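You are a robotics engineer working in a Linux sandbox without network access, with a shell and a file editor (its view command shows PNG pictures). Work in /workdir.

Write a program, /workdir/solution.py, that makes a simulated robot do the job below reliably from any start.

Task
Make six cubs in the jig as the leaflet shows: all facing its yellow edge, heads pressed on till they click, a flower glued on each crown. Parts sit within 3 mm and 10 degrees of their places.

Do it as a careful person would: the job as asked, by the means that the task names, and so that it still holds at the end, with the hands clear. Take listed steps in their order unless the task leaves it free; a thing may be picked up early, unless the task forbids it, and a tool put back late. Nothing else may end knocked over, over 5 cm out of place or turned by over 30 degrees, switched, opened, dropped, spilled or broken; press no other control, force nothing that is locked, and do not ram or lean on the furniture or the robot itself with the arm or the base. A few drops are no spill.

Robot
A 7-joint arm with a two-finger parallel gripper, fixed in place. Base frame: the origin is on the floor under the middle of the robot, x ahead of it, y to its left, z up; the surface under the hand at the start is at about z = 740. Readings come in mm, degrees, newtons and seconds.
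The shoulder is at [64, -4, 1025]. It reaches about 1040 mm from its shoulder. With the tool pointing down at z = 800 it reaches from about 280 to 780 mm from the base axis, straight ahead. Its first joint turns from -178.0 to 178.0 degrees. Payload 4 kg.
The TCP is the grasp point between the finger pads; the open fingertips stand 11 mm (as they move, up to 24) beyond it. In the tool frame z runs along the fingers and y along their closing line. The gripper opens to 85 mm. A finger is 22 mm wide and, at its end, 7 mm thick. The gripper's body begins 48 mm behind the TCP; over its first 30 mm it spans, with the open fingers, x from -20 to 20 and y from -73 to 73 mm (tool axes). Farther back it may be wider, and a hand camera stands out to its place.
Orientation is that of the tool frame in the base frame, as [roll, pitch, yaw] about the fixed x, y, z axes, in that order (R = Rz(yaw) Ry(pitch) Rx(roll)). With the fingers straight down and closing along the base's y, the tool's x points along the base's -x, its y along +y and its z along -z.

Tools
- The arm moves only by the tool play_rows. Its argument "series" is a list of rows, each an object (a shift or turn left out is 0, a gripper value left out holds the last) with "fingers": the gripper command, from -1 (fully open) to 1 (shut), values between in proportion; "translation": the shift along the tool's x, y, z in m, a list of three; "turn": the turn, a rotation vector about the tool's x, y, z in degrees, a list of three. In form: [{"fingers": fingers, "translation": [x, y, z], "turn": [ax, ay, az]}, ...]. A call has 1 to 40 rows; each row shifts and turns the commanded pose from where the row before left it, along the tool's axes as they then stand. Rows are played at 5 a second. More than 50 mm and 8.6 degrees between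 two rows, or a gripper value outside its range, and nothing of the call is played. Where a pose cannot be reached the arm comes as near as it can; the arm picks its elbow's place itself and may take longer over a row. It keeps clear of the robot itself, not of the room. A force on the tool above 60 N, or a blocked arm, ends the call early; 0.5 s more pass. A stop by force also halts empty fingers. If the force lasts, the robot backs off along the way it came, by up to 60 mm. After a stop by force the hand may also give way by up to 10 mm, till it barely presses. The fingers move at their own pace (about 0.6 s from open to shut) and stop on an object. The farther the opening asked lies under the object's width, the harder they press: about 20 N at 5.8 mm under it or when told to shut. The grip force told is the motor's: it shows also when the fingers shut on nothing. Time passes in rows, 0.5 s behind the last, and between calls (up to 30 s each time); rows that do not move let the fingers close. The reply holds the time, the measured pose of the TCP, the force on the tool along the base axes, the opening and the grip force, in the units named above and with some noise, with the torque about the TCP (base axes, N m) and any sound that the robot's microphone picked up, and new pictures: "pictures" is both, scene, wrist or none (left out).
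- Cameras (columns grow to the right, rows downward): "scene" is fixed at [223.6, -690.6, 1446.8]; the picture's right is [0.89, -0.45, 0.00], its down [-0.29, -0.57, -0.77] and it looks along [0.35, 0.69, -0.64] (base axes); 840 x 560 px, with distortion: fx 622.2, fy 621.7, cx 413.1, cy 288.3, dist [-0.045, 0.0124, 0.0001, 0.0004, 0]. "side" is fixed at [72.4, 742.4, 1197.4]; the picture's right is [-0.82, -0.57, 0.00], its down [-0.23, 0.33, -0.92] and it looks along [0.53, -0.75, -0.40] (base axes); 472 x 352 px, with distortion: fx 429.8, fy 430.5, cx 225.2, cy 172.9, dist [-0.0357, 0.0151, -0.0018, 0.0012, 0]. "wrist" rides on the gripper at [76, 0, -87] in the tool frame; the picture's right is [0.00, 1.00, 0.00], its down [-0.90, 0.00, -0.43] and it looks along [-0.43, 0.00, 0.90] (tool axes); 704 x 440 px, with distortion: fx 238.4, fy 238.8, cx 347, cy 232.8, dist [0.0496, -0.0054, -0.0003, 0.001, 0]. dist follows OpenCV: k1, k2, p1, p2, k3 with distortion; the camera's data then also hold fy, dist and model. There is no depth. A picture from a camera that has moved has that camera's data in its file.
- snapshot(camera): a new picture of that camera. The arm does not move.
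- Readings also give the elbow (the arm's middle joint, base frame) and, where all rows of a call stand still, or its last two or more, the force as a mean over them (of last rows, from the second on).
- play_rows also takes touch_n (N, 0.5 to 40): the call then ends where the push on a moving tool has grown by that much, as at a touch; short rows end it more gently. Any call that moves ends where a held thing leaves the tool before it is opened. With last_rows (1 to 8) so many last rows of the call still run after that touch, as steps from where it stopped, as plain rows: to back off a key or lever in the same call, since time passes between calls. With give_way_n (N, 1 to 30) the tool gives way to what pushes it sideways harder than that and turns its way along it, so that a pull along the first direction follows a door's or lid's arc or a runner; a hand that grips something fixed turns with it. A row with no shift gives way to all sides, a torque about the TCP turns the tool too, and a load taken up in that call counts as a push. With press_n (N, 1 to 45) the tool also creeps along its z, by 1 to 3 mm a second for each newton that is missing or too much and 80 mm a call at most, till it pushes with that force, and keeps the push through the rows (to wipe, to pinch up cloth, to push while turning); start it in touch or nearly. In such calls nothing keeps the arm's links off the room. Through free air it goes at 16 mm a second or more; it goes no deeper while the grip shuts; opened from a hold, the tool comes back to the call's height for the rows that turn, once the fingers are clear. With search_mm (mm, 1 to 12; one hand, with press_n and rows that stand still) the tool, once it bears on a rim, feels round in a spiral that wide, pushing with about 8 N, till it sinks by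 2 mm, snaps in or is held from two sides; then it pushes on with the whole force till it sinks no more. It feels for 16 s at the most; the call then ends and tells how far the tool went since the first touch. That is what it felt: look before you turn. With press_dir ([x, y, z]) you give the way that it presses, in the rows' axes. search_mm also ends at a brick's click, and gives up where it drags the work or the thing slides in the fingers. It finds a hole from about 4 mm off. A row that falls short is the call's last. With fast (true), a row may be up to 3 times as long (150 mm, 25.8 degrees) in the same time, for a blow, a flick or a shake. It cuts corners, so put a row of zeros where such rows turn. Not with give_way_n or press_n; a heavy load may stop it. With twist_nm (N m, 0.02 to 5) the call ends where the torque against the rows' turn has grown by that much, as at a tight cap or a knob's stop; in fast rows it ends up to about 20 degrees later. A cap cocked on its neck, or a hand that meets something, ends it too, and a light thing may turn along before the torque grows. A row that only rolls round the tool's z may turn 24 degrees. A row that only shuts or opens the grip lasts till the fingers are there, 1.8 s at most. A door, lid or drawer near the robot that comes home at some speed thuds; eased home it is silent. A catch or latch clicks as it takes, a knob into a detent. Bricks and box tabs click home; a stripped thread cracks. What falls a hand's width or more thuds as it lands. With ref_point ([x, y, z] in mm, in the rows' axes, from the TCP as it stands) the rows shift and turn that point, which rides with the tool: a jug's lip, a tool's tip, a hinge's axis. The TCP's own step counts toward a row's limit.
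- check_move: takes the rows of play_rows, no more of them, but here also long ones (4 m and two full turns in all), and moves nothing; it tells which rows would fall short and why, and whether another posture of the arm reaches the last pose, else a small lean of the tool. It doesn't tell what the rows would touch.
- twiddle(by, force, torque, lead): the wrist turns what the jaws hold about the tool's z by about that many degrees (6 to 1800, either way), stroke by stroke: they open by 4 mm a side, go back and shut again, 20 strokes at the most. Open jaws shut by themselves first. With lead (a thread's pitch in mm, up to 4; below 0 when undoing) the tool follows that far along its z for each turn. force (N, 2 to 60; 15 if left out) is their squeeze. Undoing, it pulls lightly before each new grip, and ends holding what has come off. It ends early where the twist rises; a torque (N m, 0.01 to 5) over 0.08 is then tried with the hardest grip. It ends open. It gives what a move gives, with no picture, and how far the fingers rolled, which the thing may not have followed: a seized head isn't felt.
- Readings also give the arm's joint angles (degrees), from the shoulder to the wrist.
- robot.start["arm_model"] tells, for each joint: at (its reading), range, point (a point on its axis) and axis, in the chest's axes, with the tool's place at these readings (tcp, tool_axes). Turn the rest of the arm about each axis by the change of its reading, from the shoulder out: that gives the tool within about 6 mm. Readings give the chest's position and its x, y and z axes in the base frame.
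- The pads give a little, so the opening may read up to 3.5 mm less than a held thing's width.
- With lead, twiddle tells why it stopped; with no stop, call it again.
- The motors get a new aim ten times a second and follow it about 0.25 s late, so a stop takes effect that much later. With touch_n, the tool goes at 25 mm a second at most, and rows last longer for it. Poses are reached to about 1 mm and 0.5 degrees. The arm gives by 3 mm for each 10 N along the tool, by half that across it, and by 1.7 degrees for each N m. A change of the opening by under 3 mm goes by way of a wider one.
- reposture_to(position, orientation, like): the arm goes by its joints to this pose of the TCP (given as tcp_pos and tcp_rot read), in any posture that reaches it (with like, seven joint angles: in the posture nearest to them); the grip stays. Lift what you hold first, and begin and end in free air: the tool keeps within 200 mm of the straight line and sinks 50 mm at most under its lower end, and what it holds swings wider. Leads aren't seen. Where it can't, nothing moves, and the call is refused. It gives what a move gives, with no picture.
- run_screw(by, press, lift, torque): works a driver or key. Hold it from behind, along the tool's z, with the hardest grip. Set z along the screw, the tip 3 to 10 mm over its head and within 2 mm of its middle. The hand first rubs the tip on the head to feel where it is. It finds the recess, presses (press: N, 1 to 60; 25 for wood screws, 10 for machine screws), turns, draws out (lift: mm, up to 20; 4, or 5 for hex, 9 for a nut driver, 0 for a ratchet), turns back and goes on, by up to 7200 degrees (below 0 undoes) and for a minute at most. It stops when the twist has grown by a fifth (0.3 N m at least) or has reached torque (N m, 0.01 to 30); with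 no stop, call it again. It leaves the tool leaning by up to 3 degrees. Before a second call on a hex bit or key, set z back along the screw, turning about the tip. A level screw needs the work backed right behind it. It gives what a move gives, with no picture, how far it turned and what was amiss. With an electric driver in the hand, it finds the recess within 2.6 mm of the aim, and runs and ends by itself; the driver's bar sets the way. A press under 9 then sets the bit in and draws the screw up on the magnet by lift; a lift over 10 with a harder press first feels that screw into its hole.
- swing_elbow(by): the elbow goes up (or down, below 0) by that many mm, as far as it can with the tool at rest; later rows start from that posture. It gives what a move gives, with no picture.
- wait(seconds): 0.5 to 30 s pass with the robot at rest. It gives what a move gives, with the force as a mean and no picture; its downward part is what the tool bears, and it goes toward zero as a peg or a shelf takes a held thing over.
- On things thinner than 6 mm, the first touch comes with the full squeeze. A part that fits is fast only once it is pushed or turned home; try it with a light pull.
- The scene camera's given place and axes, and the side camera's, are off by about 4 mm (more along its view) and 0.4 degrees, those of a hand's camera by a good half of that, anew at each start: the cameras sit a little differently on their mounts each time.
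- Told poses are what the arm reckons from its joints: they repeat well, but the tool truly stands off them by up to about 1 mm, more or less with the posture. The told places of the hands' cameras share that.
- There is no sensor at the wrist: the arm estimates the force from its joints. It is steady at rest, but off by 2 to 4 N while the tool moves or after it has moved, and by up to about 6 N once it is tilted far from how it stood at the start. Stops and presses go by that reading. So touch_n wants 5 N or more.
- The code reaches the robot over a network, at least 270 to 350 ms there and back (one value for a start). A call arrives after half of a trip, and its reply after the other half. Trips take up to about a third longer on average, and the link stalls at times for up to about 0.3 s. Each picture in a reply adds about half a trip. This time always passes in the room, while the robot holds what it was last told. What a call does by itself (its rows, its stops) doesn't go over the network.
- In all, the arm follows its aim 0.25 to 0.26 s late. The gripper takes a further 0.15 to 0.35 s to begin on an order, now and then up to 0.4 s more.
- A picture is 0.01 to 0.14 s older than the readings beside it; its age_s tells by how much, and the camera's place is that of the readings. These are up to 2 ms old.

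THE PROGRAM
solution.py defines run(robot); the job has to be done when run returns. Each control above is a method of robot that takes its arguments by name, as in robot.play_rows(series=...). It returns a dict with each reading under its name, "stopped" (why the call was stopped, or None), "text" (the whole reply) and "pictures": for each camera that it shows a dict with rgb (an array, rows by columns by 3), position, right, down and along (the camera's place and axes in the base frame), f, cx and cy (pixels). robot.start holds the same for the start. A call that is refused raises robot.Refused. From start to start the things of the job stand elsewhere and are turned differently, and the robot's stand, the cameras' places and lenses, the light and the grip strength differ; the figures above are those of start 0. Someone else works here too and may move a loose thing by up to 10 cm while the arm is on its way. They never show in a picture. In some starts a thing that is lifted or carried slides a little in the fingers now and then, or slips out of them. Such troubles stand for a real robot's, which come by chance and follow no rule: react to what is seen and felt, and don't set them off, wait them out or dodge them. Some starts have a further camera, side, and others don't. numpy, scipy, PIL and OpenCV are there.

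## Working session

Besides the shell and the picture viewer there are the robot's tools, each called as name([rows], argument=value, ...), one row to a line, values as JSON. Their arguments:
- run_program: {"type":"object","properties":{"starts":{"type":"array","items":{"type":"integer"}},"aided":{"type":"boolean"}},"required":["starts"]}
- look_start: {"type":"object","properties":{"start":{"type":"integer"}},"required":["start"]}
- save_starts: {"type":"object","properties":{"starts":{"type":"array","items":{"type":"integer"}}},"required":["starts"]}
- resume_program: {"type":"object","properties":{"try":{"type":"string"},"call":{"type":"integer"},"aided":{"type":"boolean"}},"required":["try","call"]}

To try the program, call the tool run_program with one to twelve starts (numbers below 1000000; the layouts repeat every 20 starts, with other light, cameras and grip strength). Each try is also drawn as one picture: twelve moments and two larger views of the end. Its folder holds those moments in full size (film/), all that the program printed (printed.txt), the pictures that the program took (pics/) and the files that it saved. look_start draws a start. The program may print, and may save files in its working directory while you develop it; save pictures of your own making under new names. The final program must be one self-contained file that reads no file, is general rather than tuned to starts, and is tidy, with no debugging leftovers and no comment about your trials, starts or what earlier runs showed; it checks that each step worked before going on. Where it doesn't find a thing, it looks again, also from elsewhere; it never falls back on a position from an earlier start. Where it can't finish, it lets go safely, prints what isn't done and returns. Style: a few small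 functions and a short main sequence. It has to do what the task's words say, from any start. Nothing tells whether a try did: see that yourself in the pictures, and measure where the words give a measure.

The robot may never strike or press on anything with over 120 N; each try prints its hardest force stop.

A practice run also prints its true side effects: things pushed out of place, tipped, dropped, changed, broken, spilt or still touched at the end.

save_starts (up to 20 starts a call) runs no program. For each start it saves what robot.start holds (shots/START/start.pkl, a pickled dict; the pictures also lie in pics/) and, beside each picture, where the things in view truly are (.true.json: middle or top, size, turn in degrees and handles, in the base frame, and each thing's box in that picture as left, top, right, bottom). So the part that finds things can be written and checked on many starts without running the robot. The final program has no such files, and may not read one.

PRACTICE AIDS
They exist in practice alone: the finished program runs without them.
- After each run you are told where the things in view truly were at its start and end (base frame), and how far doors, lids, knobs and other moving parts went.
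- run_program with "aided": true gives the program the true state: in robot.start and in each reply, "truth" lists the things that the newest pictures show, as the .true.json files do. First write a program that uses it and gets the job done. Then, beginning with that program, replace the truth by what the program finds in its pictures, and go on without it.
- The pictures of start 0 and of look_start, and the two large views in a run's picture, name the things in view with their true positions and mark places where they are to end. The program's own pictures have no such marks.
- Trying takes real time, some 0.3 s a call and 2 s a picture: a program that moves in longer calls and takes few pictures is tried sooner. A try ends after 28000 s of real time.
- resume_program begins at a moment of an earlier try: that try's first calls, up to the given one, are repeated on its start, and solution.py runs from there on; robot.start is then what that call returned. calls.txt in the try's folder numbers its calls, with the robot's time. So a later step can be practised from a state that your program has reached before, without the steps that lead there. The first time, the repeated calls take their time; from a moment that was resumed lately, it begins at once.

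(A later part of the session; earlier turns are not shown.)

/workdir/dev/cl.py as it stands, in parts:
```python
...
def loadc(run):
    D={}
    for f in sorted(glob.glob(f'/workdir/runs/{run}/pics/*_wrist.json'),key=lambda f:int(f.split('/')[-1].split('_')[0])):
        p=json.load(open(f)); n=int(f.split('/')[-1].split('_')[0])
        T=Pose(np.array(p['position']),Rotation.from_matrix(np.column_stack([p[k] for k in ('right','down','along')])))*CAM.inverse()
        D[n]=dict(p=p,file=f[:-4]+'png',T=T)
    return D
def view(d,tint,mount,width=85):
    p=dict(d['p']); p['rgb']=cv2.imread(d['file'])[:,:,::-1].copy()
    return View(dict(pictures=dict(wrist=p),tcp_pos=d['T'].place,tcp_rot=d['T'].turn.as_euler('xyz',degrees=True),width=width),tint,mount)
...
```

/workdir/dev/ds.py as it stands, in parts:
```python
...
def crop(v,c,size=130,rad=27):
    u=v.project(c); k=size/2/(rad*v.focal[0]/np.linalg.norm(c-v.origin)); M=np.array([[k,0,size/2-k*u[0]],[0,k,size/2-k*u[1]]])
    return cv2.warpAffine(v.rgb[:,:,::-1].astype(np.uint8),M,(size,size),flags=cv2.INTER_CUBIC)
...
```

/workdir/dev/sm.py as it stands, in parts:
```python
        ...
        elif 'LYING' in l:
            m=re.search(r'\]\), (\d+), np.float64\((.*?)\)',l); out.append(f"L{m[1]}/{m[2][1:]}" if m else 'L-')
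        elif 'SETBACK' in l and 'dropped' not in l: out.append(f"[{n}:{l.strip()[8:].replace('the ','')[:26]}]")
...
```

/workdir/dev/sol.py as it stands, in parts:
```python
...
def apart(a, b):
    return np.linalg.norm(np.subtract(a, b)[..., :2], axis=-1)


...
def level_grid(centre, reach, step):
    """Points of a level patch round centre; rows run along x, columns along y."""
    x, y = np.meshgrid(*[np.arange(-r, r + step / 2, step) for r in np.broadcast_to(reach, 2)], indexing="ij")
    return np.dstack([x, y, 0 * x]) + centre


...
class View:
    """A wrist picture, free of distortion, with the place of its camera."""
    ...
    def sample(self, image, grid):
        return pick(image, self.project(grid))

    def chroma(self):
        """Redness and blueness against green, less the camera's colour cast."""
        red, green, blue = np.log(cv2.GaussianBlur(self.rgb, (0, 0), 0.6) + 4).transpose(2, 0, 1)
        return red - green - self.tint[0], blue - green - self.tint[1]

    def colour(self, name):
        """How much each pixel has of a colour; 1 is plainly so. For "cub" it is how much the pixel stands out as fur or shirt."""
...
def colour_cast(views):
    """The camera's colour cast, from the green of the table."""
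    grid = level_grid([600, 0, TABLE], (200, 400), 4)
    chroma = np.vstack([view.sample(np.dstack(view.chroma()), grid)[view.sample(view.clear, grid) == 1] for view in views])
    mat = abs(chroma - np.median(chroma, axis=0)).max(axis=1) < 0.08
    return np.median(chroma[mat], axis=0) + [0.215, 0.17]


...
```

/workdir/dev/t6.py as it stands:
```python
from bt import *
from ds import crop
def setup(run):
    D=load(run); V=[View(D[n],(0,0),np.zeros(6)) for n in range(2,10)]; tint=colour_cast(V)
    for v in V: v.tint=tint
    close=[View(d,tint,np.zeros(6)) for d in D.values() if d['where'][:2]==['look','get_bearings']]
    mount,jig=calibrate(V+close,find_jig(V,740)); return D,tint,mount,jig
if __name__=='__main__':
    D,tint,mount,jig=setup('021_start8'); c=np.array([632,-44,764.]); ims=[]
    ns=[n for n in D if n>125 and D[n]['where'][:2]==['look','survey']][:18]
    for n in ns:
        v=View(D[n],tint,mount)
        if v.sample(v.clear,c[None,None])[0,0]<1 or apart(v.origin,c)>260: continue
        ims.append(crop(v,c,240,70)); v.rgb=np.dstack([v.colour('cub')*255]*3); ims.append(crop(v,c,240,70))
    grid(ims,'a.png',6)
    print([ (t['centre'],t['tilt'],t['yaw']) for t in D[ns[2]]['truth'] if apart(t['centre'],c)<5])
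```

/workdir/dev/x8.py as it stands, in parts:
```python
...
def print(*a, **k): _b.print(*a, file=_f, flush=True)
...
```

View /workdir/runs/041_start79/film.png

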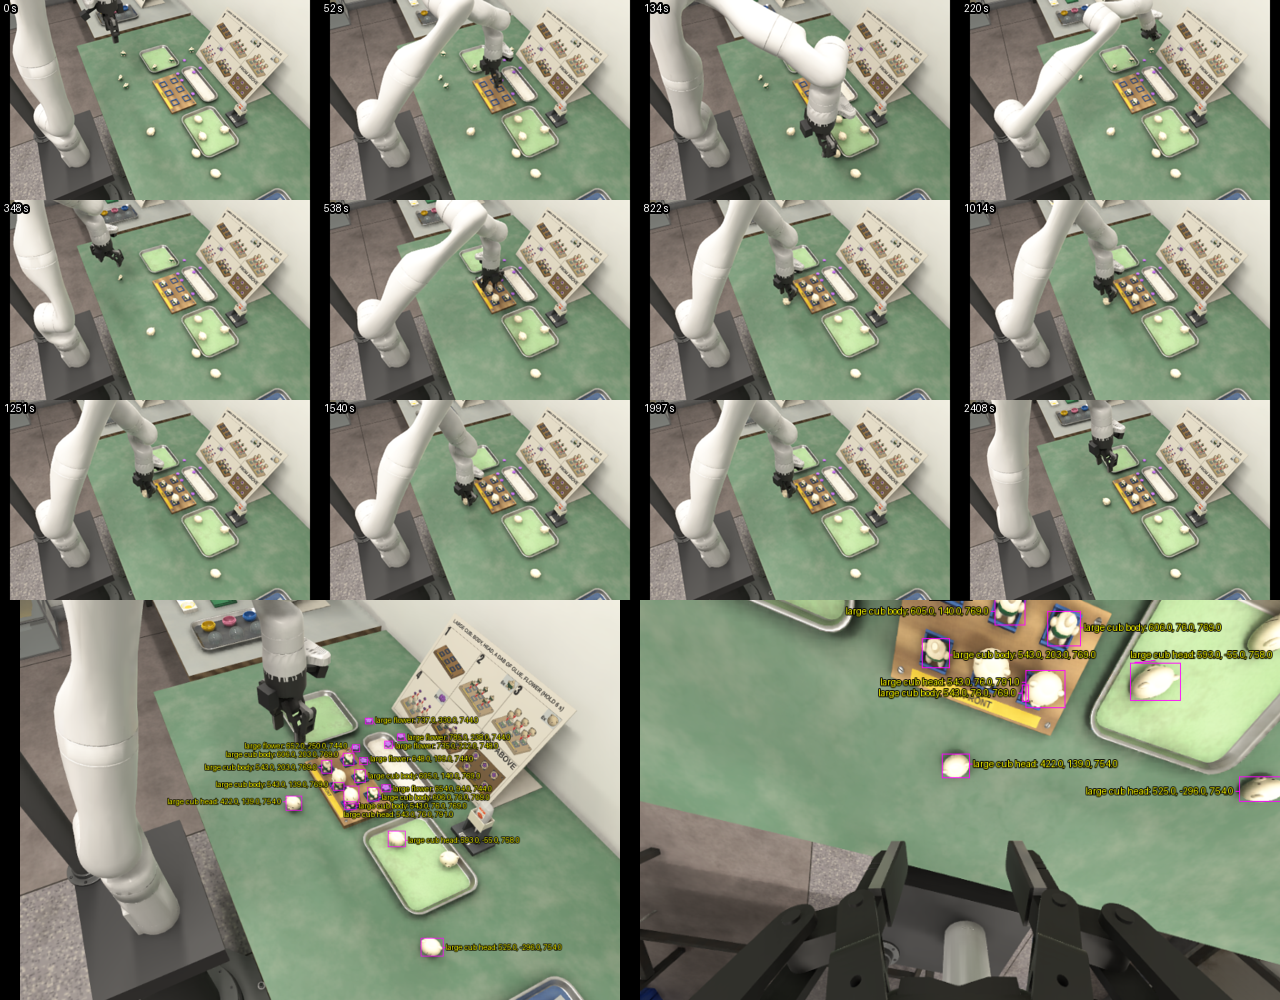

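```bash
cd /workdir/runs; for s in 79 77; do echo == $s; grep -E "choose_release|DROP" 041_start$s/dbg.txt | head -8 | sed 's/array//; s/np.float64//; s/np.//'; done; echo == 66; grep -E "^    fit|SETBACK|DROP|LYING|choose_rel" 041_start66/dbg.txt | sed 's/array//; s/np.float64//; s/np.//' | grep -vE "fit_upright.*share 0.[012][0-9] $" | cut -c1-160 | head -70; ls 041_start66/pics | head -12 | tr '\n' ' '
```

```text
== 79
    choose_release [(([423.9, 136.3, 787.3]), (88.3), 30)]
DROP body 0.34 [811.5 385.5 836.8]
    choose_release [(([417.2, 143.5, 787.3]), (-51.6), 30)]
DROP body 0.43 [812.1 383.6 836.1]
    choose_release [(([422.7, 144. , 786.7]), (-71.7), 30)]
    choose_release [(([424.1, 140. , 787.1]), (18.3), 8)]
    choose_release [(([423.9, 140. , 769.9]), (18.3), 0)]
    choose_release [(([424.1, 140. , 771. ]), (18.3), 0)]
== 77
    choose_release [(([420.3, -12.8, 788.6]), (-71.6), 16)]
DROP body 0.25 [726.6  55.9 871.7]
    choose_release [(([419.5, -12. , 788.8]), (-1.6), 8)]
DROP body 0.88 [724.2  54.2 848.6]
    choose_release [(([417.9,  -9.8, 773.8]), (-46.6), 8)]
    choose_release [(([420.6, -12. , 772.7]), (-1.6), 0)]
    choose_release [(([420.4, -12. , 772.9]), (-1.6), 0)]
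    choose_release [(([420.9, -12. , 772.7]), (-1.6), 0)]
== 66
    fit find_stand glue [ 761.4 -229.2  740.5] yaw 0.8 lean 0.0 share 0.37 
    fit fit_upright body [743.5 374.9 757.1] yaw -157.5 lean 0.0 share 0.41 | true [743.0, 374.0, 755.0] yaw -157 tilt 0 err [-0.5  0.5  2.1] -0
    fit fit_upright body [761.4 321.8 757.1] yaw 102.2 lean 0.0 share 0.50 | true [761.0, 322.0, 755.0] yaw 102 tilt 0 err [0.1 0.9 2.1] 0
    fit fit_upright body [363.7 197.8 757.1] yaw 143.7 lean 0.0 share 0.47 | true [363.0, 197.0, 755.0] yaw 141 tilt 0 err [-0.2  1.4  2.1] 3
    fit fit_upright body [382.8 386.6 757.1] yaw 59.0 lean 0.0 share 0.47 | true [383.0, 387.0, 755.0] yaw 58 tilt 0 err [0.4 0.5 2.1] 1
    fit fit_upright body [454.8  52.2 757.1] yaw 76.0 lean 0.0 share 0.49 | true [454.0, 52.0, 755.0] yaw 75 tilt 0 err [1.1 1.3 2.1] 1
    fit fit_upright body [650.4 165.9 757.1] yaw 18.0 lean 0.0 share 0.40 
    fit fit_upright body [402.8  95.5 757.1] yaw -96.9 lean 0.0 share 0.32 
    fit fit_upright body [761.7 321.5 757.1] yaw 102.3 lean 0.0 share 0.55 | true [761.0, 322.0, 755.0] yaw 102 tilt 0 err [0.4 0.5 2.1] 0
    fit fit_upright body [743.6 374.4 757.1] yaw -156.5 lean 0.0 share 0.53 | true [743.0, 374.0, 755.0] yaw -157 tilt 0 err [-0.4 -0.   2.1] 0
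    fit fit_upright body [653.7 255.4 757.1] yaw -39.2 lean 0.0 share 0.47 | true [656.0, 255.0, 759.0] yaw -40 tilt 0 err [-1.5 -0.3 -1.9] 1
    fit fit_upright body [761.7 321.5 757.1] yaw 102.2 lean 0.0 share 0.55 | true [761.0, 322.0, 755.0] yaw 102 tilt 0 err [0.4 0.5 2.1] 0
    fit take body [762.  321.4 757.4] yaw 101.9 lean 0.0 share 0.48 | true [761.0, 322.0, 755.0] yaw 102 tilt 0 err [0.8 0.5 2.4] -0
    choose_release [(([420.7, -34.6, 790.1]), (65.1), 16)]
DROP body 0.1 [763.3 322.2 873.1]
  SETBACK dropped
    fit find_stand glue [ 761.6 -229.3  740.5] yaw 0.9 lean 0.0 share 0.41 
    fit fit_upright body [454.2  52.5 757.1] yaw 74.6 lean 0.0 share 0.43 | true [454.0, 52.0, 755.0] yaw 75 tilt 0 err [0.5 1.6 2.1] -0
    fit fit_upright body [363.1 197.7 757.1] yaw 142.9 lean 0.0 share 0.40 | true [363.0, 197.0, 755.0] yaw 141 tilt 0 err [-0.8  1.4  2.1] 2
    fit fit_upright body [753.1 308.3 757.1] yaw 104.2 lean 0.0 share 0.43 | true [753.0, 308.0, 755.0] yaw 104 tilt 0 err [-0.2  1.4  2.1] 0
    fit fit_upright body [383.  386.9 757.1] yaw 59.2 lean 0.0 share 0.58 | true [383.0, 387.0, 755.0] yaw 58 tilt 0 err [0.6 0.9 2.1] 1
    fit fit_upright body [743.8 374.9 757.1] yaw -158.8 lean 0.0 share 0.48 | true [743.0, 374.0, 755.0] yaw -157 tilt 0 err [-0.2  0.5  2.1] -2
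    fit fit_upright body [444.8 182.9 757.1] yaw -177.0 lean 0.0 share 0.31 
    fit fit_upright body [547.3  37.6 771.1] yaw 132.5 lean 0.0 share 0.33 
    fit fit_upright body [547.1 -21.2 771.1] yaw -131.3 lean 0.0 share 0.30 
    fit fit_upright body [454.7  52.  757.1] yaw 73.9 lean 0.0 share 0.48 | true [454.0, 52.0, 755.0] yaw 75 tilt 0 err [1.  1.1 2.1] -1
    fit fit_upright body [454.6  52.5 757.1] yaw 73.3 lean 0.0 share 0.41 | true [454.0, 52.0, 755.0] yaw 75 tilt 0 err [0.9 1.5 2.1] -2
    fit fit_upright body [454.6  52.5 757.1] yaw 73.2 lean 0.0 share 0.42 | true [454.0, 52.0, 755.0] yaw 75 tilt 0 err [0.9 1.5 2.1] -2
    LYING body (([454.3,  52.7, 757.5]), 0, (0.38))
    fit take body [455.3  52.4 757.4] yaw 74.5 lean 0.0 share 0.45 | true [454.0, 52.0, 755.0] yaw 75 tilt 0 err [1.6 1.5 2.4] -1
    fit see_held body [544.2 -22.3 795.7] yaw 179.0 lean 0.1 share 0.48 | true [544.0, -23.0, 794.0] yaw -180 tilt 0 err [-0.9  0.7  1.7] -1
    fit leave body [545.  -24.4 769.1] yaw -178.9 lean 0.1 share 0.40 | true [544.0, -25.0, 769.0] yaw -179 tilt 0 err [-0.1  0.5  0.1] 0
    fit fit_upright body [383.2 386.7 757.1] yaw 58.0 lean 0.0 share 0.57 | true [383.0, 387.0, 755.0] yaw 58 tilt 0 err [0.8 0.7 2.1] -0
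    fit fit_upright body [383.2 386.7 757.1] yaw 58.1 lean 0.0 share 0.57 | true [383.0, 387.0, 755.0] yaw 58 tilt 0 err [0.8 0.7 2.1] 0
    fit take body [383.4 386.8 756.9] yaw 58.3 lean 0.0 share 0.50 | true [383.0, 387.0, 755.0] yaw 58 tilt 0 err [0.9 0.8 1.9] 0
    fit see_held body [544.7  41.1 795.5] yaw 179.3 lean 0.2 share 0.37 | true [544.0, 40.0, 794.0] yaw -179 tilt 0 err [-0.4  1.1  1.5] -2
    fit leave body [544.2  39.7 769.2] yaw -178.9 lean 0.1 share 0.40 | true [543.0, 40.0, 769.0] yaw -179 tilt 0 err [ 0.1 -0.3  0.2] 0
    fit fit_upright body [753.3 308.1 757.1] yaw 104.5 lean 0.0 share 0.63 | true [753.0, 308.0, 755.0] yaw 104 tilt 0 err [0.  1.1 2.1] 1
    fit fit_upright body [743.9 374.4 757.1] yaw -157.4 lean 0.0 share 0.53 | true [743.0, 374.0, 755.0] yaw -157 tilt 0 err [-0.1 -0.   2.1] -0
    fit fit_upright body [654.  255.9 757.1] yaw -39.1 lean 0.0 share 0.44 | true [656.0, 255.0, 759.0] yaw -40 tilt 0 err [-1.2  0.2 -1.9] 1
    fit fit_upright body [753.3 308.1 757.1] yaw 104.5 lean 0.0 share 0.64 | true [753.0, 308.0, 755.0] yaw 104 tilt 0 err [0.  1.1 2.1] 1
    fit take body [753.5 307.9 758. ] yaw 104.3 lean 0.0 share 0.53 | true [753.0, 308.0, 755.0] yaw 104 tilt 0 err [0.2 1.  3. ] 0
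  SETBACK the fingers missed the body
    fit fit_upright body [757.7 309.9 757.1] yaw 110.2 lean 0.0 share 0.45 | true [757.0, 310.0, 755.0] yaw 110 tilt 0 err [0.3 1.  2.1] 0
    fit fit_upright body [743.7 374.5 757.1] yaw -157.4 lean 0.0 share 0.48 | true [743.0, 374.0, 755.0] yaw -157 tilt 0 err [-0.3  0.   2.1] -0
    fit fit_upright body [757.7 309.9 757.1] yaw 109.7 lean 0.0 share 0.45 | true [757.0, 310.0, 755.0] yaw 110 tilt 0 err [0.3 1.  2.1] -0
    fit take body [757.7 310.  758.9] yaw 109.3 lean 0.0 share 0.51 | true [757.0, 310.0, 755.0] yaw 110 tilt 0 err [0.3 1.  3.9] -1
    choose_release [(([420.3, -37.2, 788.2]), (-74.9), 16)]
DROP body 0.34 [758.7 310.7 840.8]
  SETBACK dropped
    fit find_stand glue [ 761.5 -229.1  740.6] yaw 0.6 lean 0.0 share 0.37 
    fit fit_upright body [743.8 374.7 757.1] yaw -157.3 lean 0.0 share 0.53 | true [743.0, 374.0, 755.0] yaw -157 tilt 0 err [-0.2  0.2  2.1] -0
    fit fit_upright body [756.6 310.  757.1] yaw 111.0 lean 0.0 share 0.53 | true [756.0, 310.0, 755.0] yaw 111 tilt 0 err [0.2 1.  2.1] -0
    fit fit_upright body [363.3 197.6 757.1] yaw 140.7 lean 0.0 share 0.55 | true [363.0, 197.0, 755.0] yaw 141 tilt 0 err [-0.5  1.3  2.1] -0
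    fit fit_upright body [649.5 165.1 757.1] yaw -44.6 lean 0.0 share 0.33 
    fit fit_upright body [654.5 258.  757.1] yaw -39.6 lean 0.0 share 0.43 | true [656.0, 255.0, 759.0] yaw -40 tilt 0 err [-0.6  2.3 -1.9] 0
    fit fit_upright body [363.8 197.4 757.1] yaw 141.0 lean 0.0 share 0.50 | true [363.0, 197.0, 755.0] yaw 141 tilt 0 err [-0.1  1.1  2.1] 0
    fit fit_upright body [363.8 197.4 757.1] yaw 141.3 lean 0.0 share 0.51 | true [363.0, 197.0, 755.0] yaw 141 tilt 0 err [-0.1  1.1  2.1] 0
    fit take body [363.8 197.8 756.4] yaw 141.1 lean 0.0 share 0.48 | true [363.0, 197.0, 755.0] yaw 141 tilt 0 err [-0.   1.4  1.4] 0
    fit see_held body [545.8 106.1 796.2] yaw -172.1 lean 0.3 share 0.47 | true [544.0, 104.0, 793.0] yaw -170 tilt 0 err [0.7 1.9 3.2] -2
  SETBACK the body does not go into its pocket
    choose_release [(([418. ,   7.4, 786.7]), (1.1), 0)]
    fit find_stand glue [ 761.3 -229.3  740.5] yaw 1.0 lean 0.0 share 0.37 
    fit fit_upright body [743.7 374.9 757.1] yaw -157.5 lean 0.0 share 0.45 | true [743.0, 374.0, 755.0] yaw -157 tilt 0 err [-0.3  0.5  2.1] -0
    fit fit_upright body [756.4 310.1 757.1] yaw 110.9 lean 0.0 share 0.47 | true [756.0, 310.0, 755.0] yaw 111 tilt 0 err [0.  1.1 2.1] -0
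    fit fit_upright body [416.5   7.3 757.1] yaw 124.9 lean 0.0 share 0.36 | true [417.0, 8.0, 755.0] yaw 124 tilt 0 err [-1.1  0.2  2.1] 1
    fit fit_upright body [650.2 167.3 757.1] yaw -47.7 lean 0.0 share 0.30 
    fit fit_upright body [738.5 228.8 757.1] yaw 97.7 lean 0.0 share 0.32 
    fit fit_upright body [654.8 257.  757.1] yaw -39.9 lean 0.0 share 0.52 | true [656.0, 255.0, 759.0] yaw -40 tilt 0 err [-0.4  1.3 -1.9] 0
    fit fit_upright body [756.  309.6 757.1] yaw 111.7 lean 0.0 share 0.54 | true [756.0, 310.0, 755.0] yaw 111 tilt 0 err [-0.4  0.6  2.1] 1
000_scene.json 000_scene.png 000_side.json 000_side.png 000_wrist.json 000_wrist.png 003_wrist.json 003_wrist.png 004_wrist.json 004_wrist.png 006_wrist.json 006_wrist.png 
```

View /workdir/runs/041_start66/film.png

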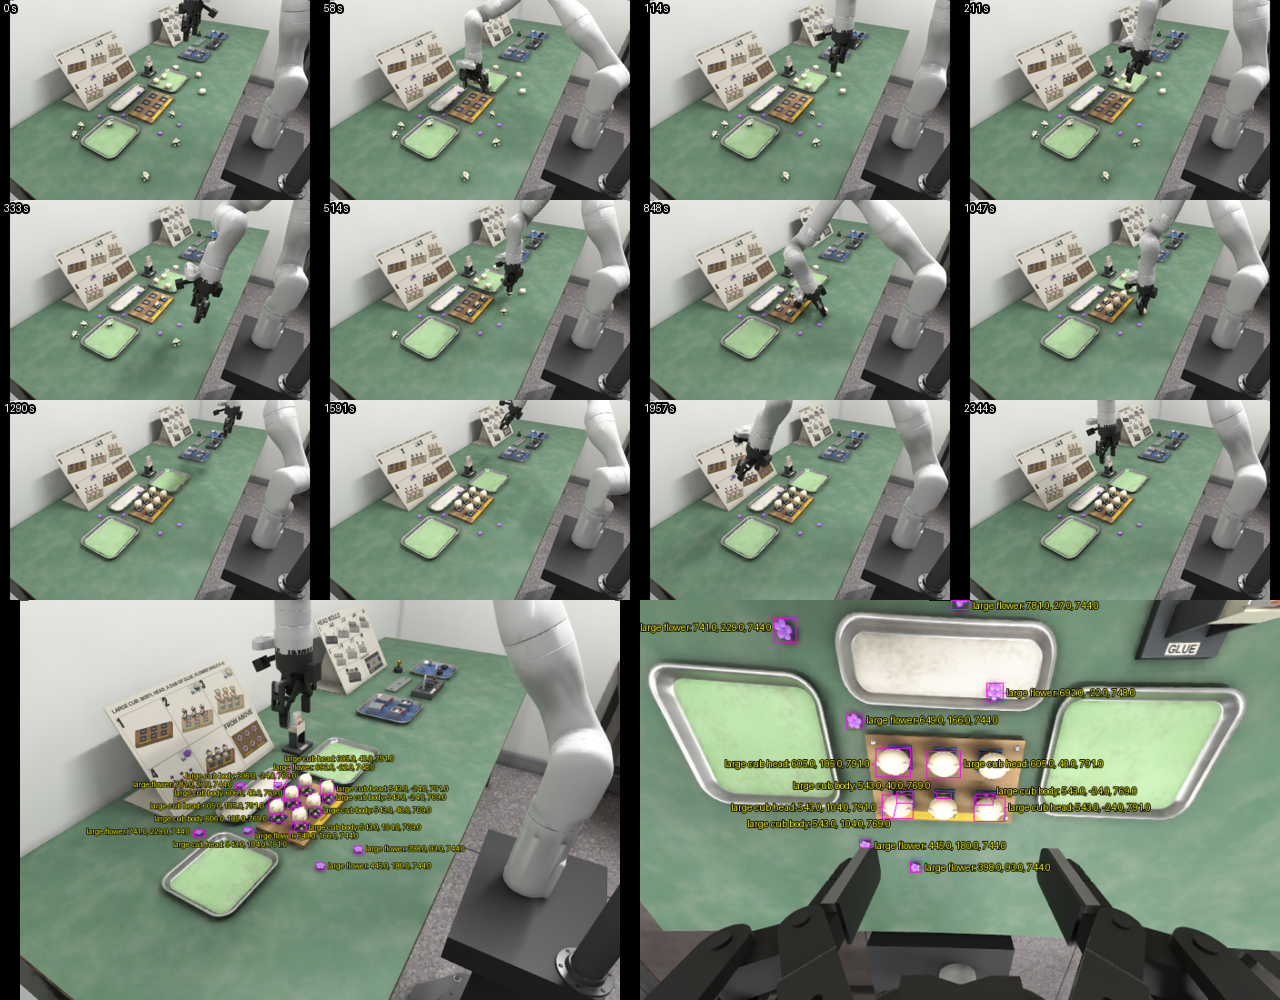

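```bash
cd /workdir/dev; cat > r7.py <<'E'
from cl import *
np.set_printoptions(precision=2)
D,tint,mount,jig=setup('041_start66'); print(tint,mount)
V=[View(D[n],tint,mount) for n in range(2,10)]
ims=[]
for c in ([445,180,744],[398,93,744],[781,27,744],[692,-22,748],[649,166,744],[741,228,744]):
    c=np.array(c,float); v=min(V,key=lambda v:apart(v.origin,c)+999*(v.sample(v.clear,c[None,None])[0,0]<1))
    g=level_grid(c,4,1); r,b=v.chroma(); print(c,v.sample(v.rgb,g).mean((0,1)),v.sample(r,g).mean().round(2),v.sample(b,g).mean().round(2),v.sample(v.colour('purple'),g).mean().round(2))
    ims.append(crop(v,c,117,30))
im=np.hstack([V[2].rgb,V[5].rgb])[:,:,::-1].astype(np.uint8)
t=np.hstack(ims); t=cv2.resize(t,(im.shape[1],234))
cv2.imwrite('a.png',np.vstack([im,t]))
E
python r7.py
```

```text
[0.01 0.02] [-0.9  -1.1   5.12 -0.21 -0.29 -0.2 ]
[445. 180. 744.] [251.64 213.3  251.93] 0.15 0.15 0.17
[398.  93. 744.] [252.11 210.38 252.04] 0.17 0.16 0.2
[781.  27. 744.] [252.57 195.8  252.9 ] 0.24 0.24 0.45
[692. -22. 748.] [249.15 172.09 251.94] 0.35 0.36 0.85
[649. 166. 744.] [250.36 197.14 250.91] 0.22 0.22 0.4
[741. 228. 744.] [245.92 168.08 252.09] 0.36 0.38 0.9
```

View /workdir/dev/a.png

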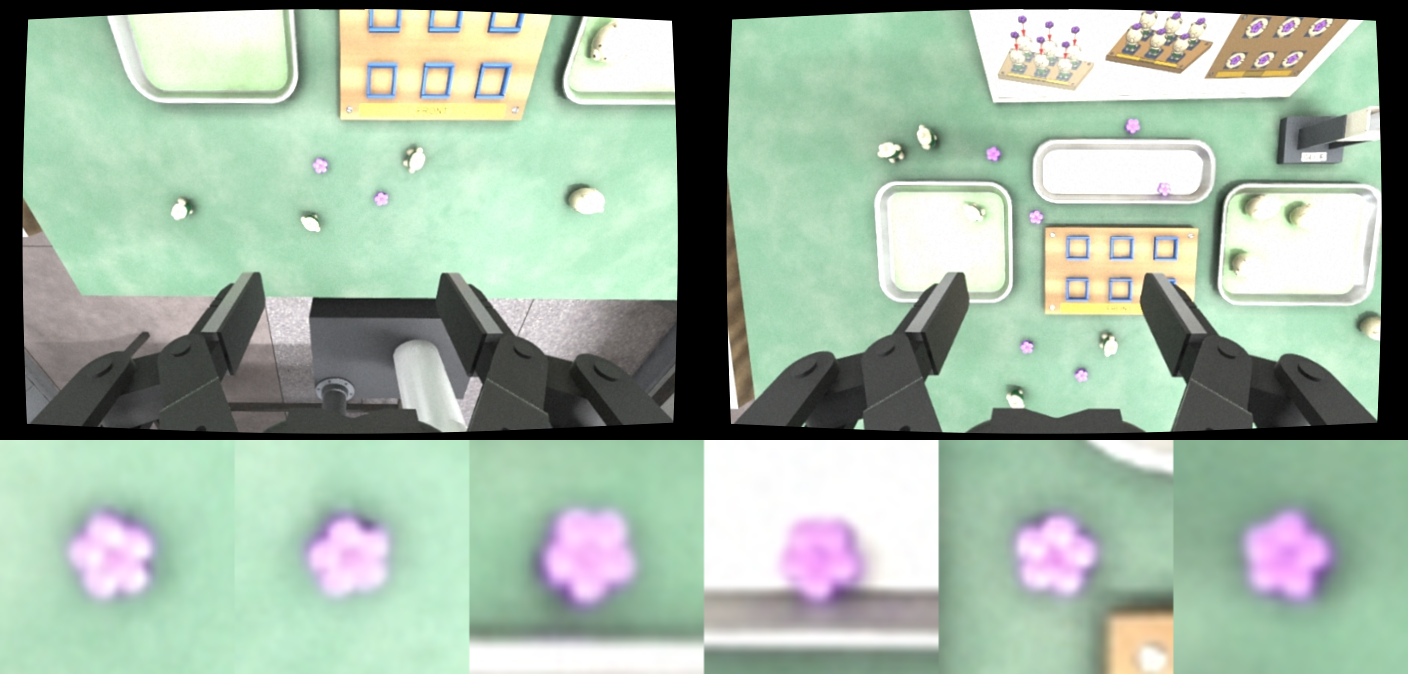

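```bash
cd /workdir/dev; cat sv.py; ls /workdir/shots | wc -l; cat > r8.py <<'E'
from cl import *
np.set_printoptions(precision=2)
import os
out=[]
for run in sorted(os.listdir('/workdir/runs')):
    if run[:3] not in ('025','026','034','035','040','041'): continue
    D=loadc(run); ns=list(D)[1:9]; V=[view(D[n],(0,0),np.zeros(6)) for n in ns]; tint=colour_cast(V)
    g=level_grid([600,0,740],(200,400),4); px=np.vstack([v.sample(v.rgb,g)[v.sample(v.clear,g)==1] for v in V])
    s=cv2.imread(f'/workdir/runs/{run}/pics/000_wrist.png')
    out.append((np.median(px[:,1]),run,tint,np.median(s[50:200,200:500,1])))
for o in sorted(out,key=lambda o:-o[0]): print(int(o[0]),o[1][4:].replace('start',''),o[2],int(o[3]),end=' | ')
E
python r8.py
```

```text
from cl import *
import os
from multiprocessing import Pool
def one(run):
    try:
        top=[];false=[]
        if os.path.exists(f'/workdir/runs/{run}/pics.pkl'):
            D=load(run); W={n:[w for w in D[n]['where'] if w!='lk'] for n in D}
            R={n:dict(pictures=D[n]['pictures'],tcp_pos=D[n]['tcp_pos'],tcp_rot=D[n]['tcp_rot'],width=D[n]['width']) for n in D}
            ns=[n for n in D if W[n][:2]==['look','survey']]; sv=[[R[n] for n in ns[:8]]]; close=[R[n] for n in D if W[n][:2]==['look','get_bearings']][:3]
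            t=open(f'/workdir/runs/{run}/dbg.txt').read()
            if 'PARTS' in t:
                sv.append([R[n] for n in ns[8:18]])
                for m in re.finditer(r'SAMPLE (\d+) (\w+) (\[.*?\])',t):
                    if int(m[1])+1 in R: top.append((m[2],np.array(eval(m[3])),R[int(m[1])+1]))
                for m in re.finditer(r'FALSE (\d+) (\[.*\])',t):
                    k=[R[n] for n in range(int(m[1])+1,int(m[1])+6) if n in R][:3]
                    if len(k)==3: false.append((np.array(eval(m[2])),k))
        else:
            D=loadc(run); ns=list(D)[1:12]
            def rp(d):
                p=dict(d['p']); p['rgb']=cv2.imread(d['file'])[:,:,::-1].copy(); return dict(pictures=dict(wrist=p),tcp_pos=d['T'].place,tcp_rot=d['T'].turn.as_euler('xyz',degrees=True),width=85)
            sv=[[rp(D[n]) for n in ns[:8]]]; close=[rp(D[n]) for n in ns[8:]]
        V=[View(r,(0,0),np.zeros(6)) for r in sv[0]]; tint=colour_cast(V)
        for v in V: v.tint=tint
        mount,jig=calibrate(V+[View(r,tint,np.zeros(6)) for r in close],find_jig(V,740))
        pickle.dump(dict(run=run,L=int(run.split('start')[1])%20,tint=tint,mount=mount,jig=tuple(jig),sv=sv,top=top,false=false,close=close),open(f'/tmp/sv/{run}.pkl','wb'))
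    except Exception as e: print(run,repr(e))
def data(pat='*'):
    return sorted(glob.glob(f'/tmp/sv/{pat}.pkl'))
def bench(f):
    s=pickle.load(open(f,'rb')); b=Bench.__new__(Bench); b.tint,b.mount,b.table,b.jig=s['tint'],s['mount'],740,Pose(*s['jig']); b.built={}; b.stand=None; b.failed=[]
    b.V=lambda r:View(r,b.tint,b.mount); b.views=[b.V(r) for r in s['sv'][0]]; b.map_table(); return s,b
if __name__=='__main__':
    os.makedirs('/tmp/sv',exist_ok=True)
    runs=[r.split('/')[-1] for r in sorted(glob.glob('/workdir/runs/0*')) if r.split('/')[-1][:3] in sys.argv[1:]]
    Pool(2).map(one,runs)
140
221 66 [0.01 0.02] 253 | 187 1008 [ 0.03 -0.02] 197 | 187 1113 [ 0.   -0.01] 218 | 180 1080 [ 0.01 -0.03] 211 | 175 6 [ 0.01 -0.05] 190 | 171 220 [ 0.02 -0.06] 167 | 170 1114 [ 0.01 -0.03] 199 | 168 140 [ 0.05 -0.05] 162 | 168 133 [ 0.11 -0.07] 189 | 167 221 [ 0.02 -0.02] 184 | 167 0 [ 0.05 -0.06] 153 | 165 223 [ 0.03 -0.01] 166 | 165 1110 [ 0.06 -0.11] 150 | 163 77 [ 0.04 -0.04] 168 | 163 61 [ 0.05 -0.07] 176 | 162 51 [ 0.05 -0.04] 171 | 162 212 [-0.03  0.  ] 186 | 161 46 [ 0.03 -0.04] 175 | 158 19 [-0.03  0.02] 163 | 157 213 [ 0.03 -0.04] 174 | 156 218 [ 0.03 -0.05] 169 | 156 222 [ 0.05 -0.07] 155 | 155 132 [ 0.04 -0.04] 167 | 155 63 [-0.03 -0.03] 147 | 153 214 [-0.08  0.04] 161 | 151 8 [ 0.06 -0.09] 151 | 149 79 [ 0.05 -0.03] 145 | 149 68 [ 0.02 -0.04] 143 | 147 1061 [-0.03  0.07] 162 | 147 60 [ 0.07 -0.12] 131 | 144 142 [-0.01  0.02] 140 | 144 134 [-0.01  0.05] 143 | 144 143 [ 0.06 -0.05] 145 | 143 78 [ 0.02 -0.03] 152 | 143 50 [ 0.06 -0.04] 140 | 142 49 [-0.08 -0.02] 175 | 141 42 [ 0.02 -0.03] 140 | 141 48 [ 0.   -0.02] 143 | 141 1117 [ 0.08 -0.11] 140 | 140 4 [-0.01 -0.  ] 161 | 140 75 [ 0.06 -0.11] 141 | 140 2 [-0.04 -0.02] 156 | 138 1 [-0.02  0.  ] 136 | 137 47 [-0.04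  0.03] 138 | 135 40 [-0.02 -0.  ] 144 | 135 74 [ 0.01 -0.06] 129 | 135 217 [ 0.   -0.03] 145 | 134 41 [-0.02  0.05] 141 | 134 44 [-0.02  0.03] 126 | 133 1106 [-0.09  0.03] 141 | 133 1002 [-0.01 -0.02] 109 | 132 45 [ 0.08 -0.11] 147 | 132 219 [ 0.02 -0.05] 113 | 132 72 [ 0.08 -0.08] 149 | 131 1021 [-0.08  0.04] 131 | 130 139 [-0.04 -0.04] 129 | 129 137 [ 0.02 -0.09] 135 | 128 9 [-0.05  0.02] 128 | 128 141 [ 0.01 -0.01] 126 | 127 135 [ 0.04 -0.04] 110 | 127 43 [ 0.04 -0.09] 125 | 125 5 [ 0.03 -0.05] 125 | 124 1105 [ 0.17 -0.16] 124 | 123 215 [ 0.06 -0.11] 125 | 121 216 [-0.   -0.05] 144 | 120 3 [ 0.01 -0.03] 125 | 114 1009 [ 0.01 -0.02] 113 | 112 138 [-0.01 -0.02] 121 | 112 73 [-0.07  0.01] 114 | 102 136 [ 0.03 -0.06] 111 | 
```

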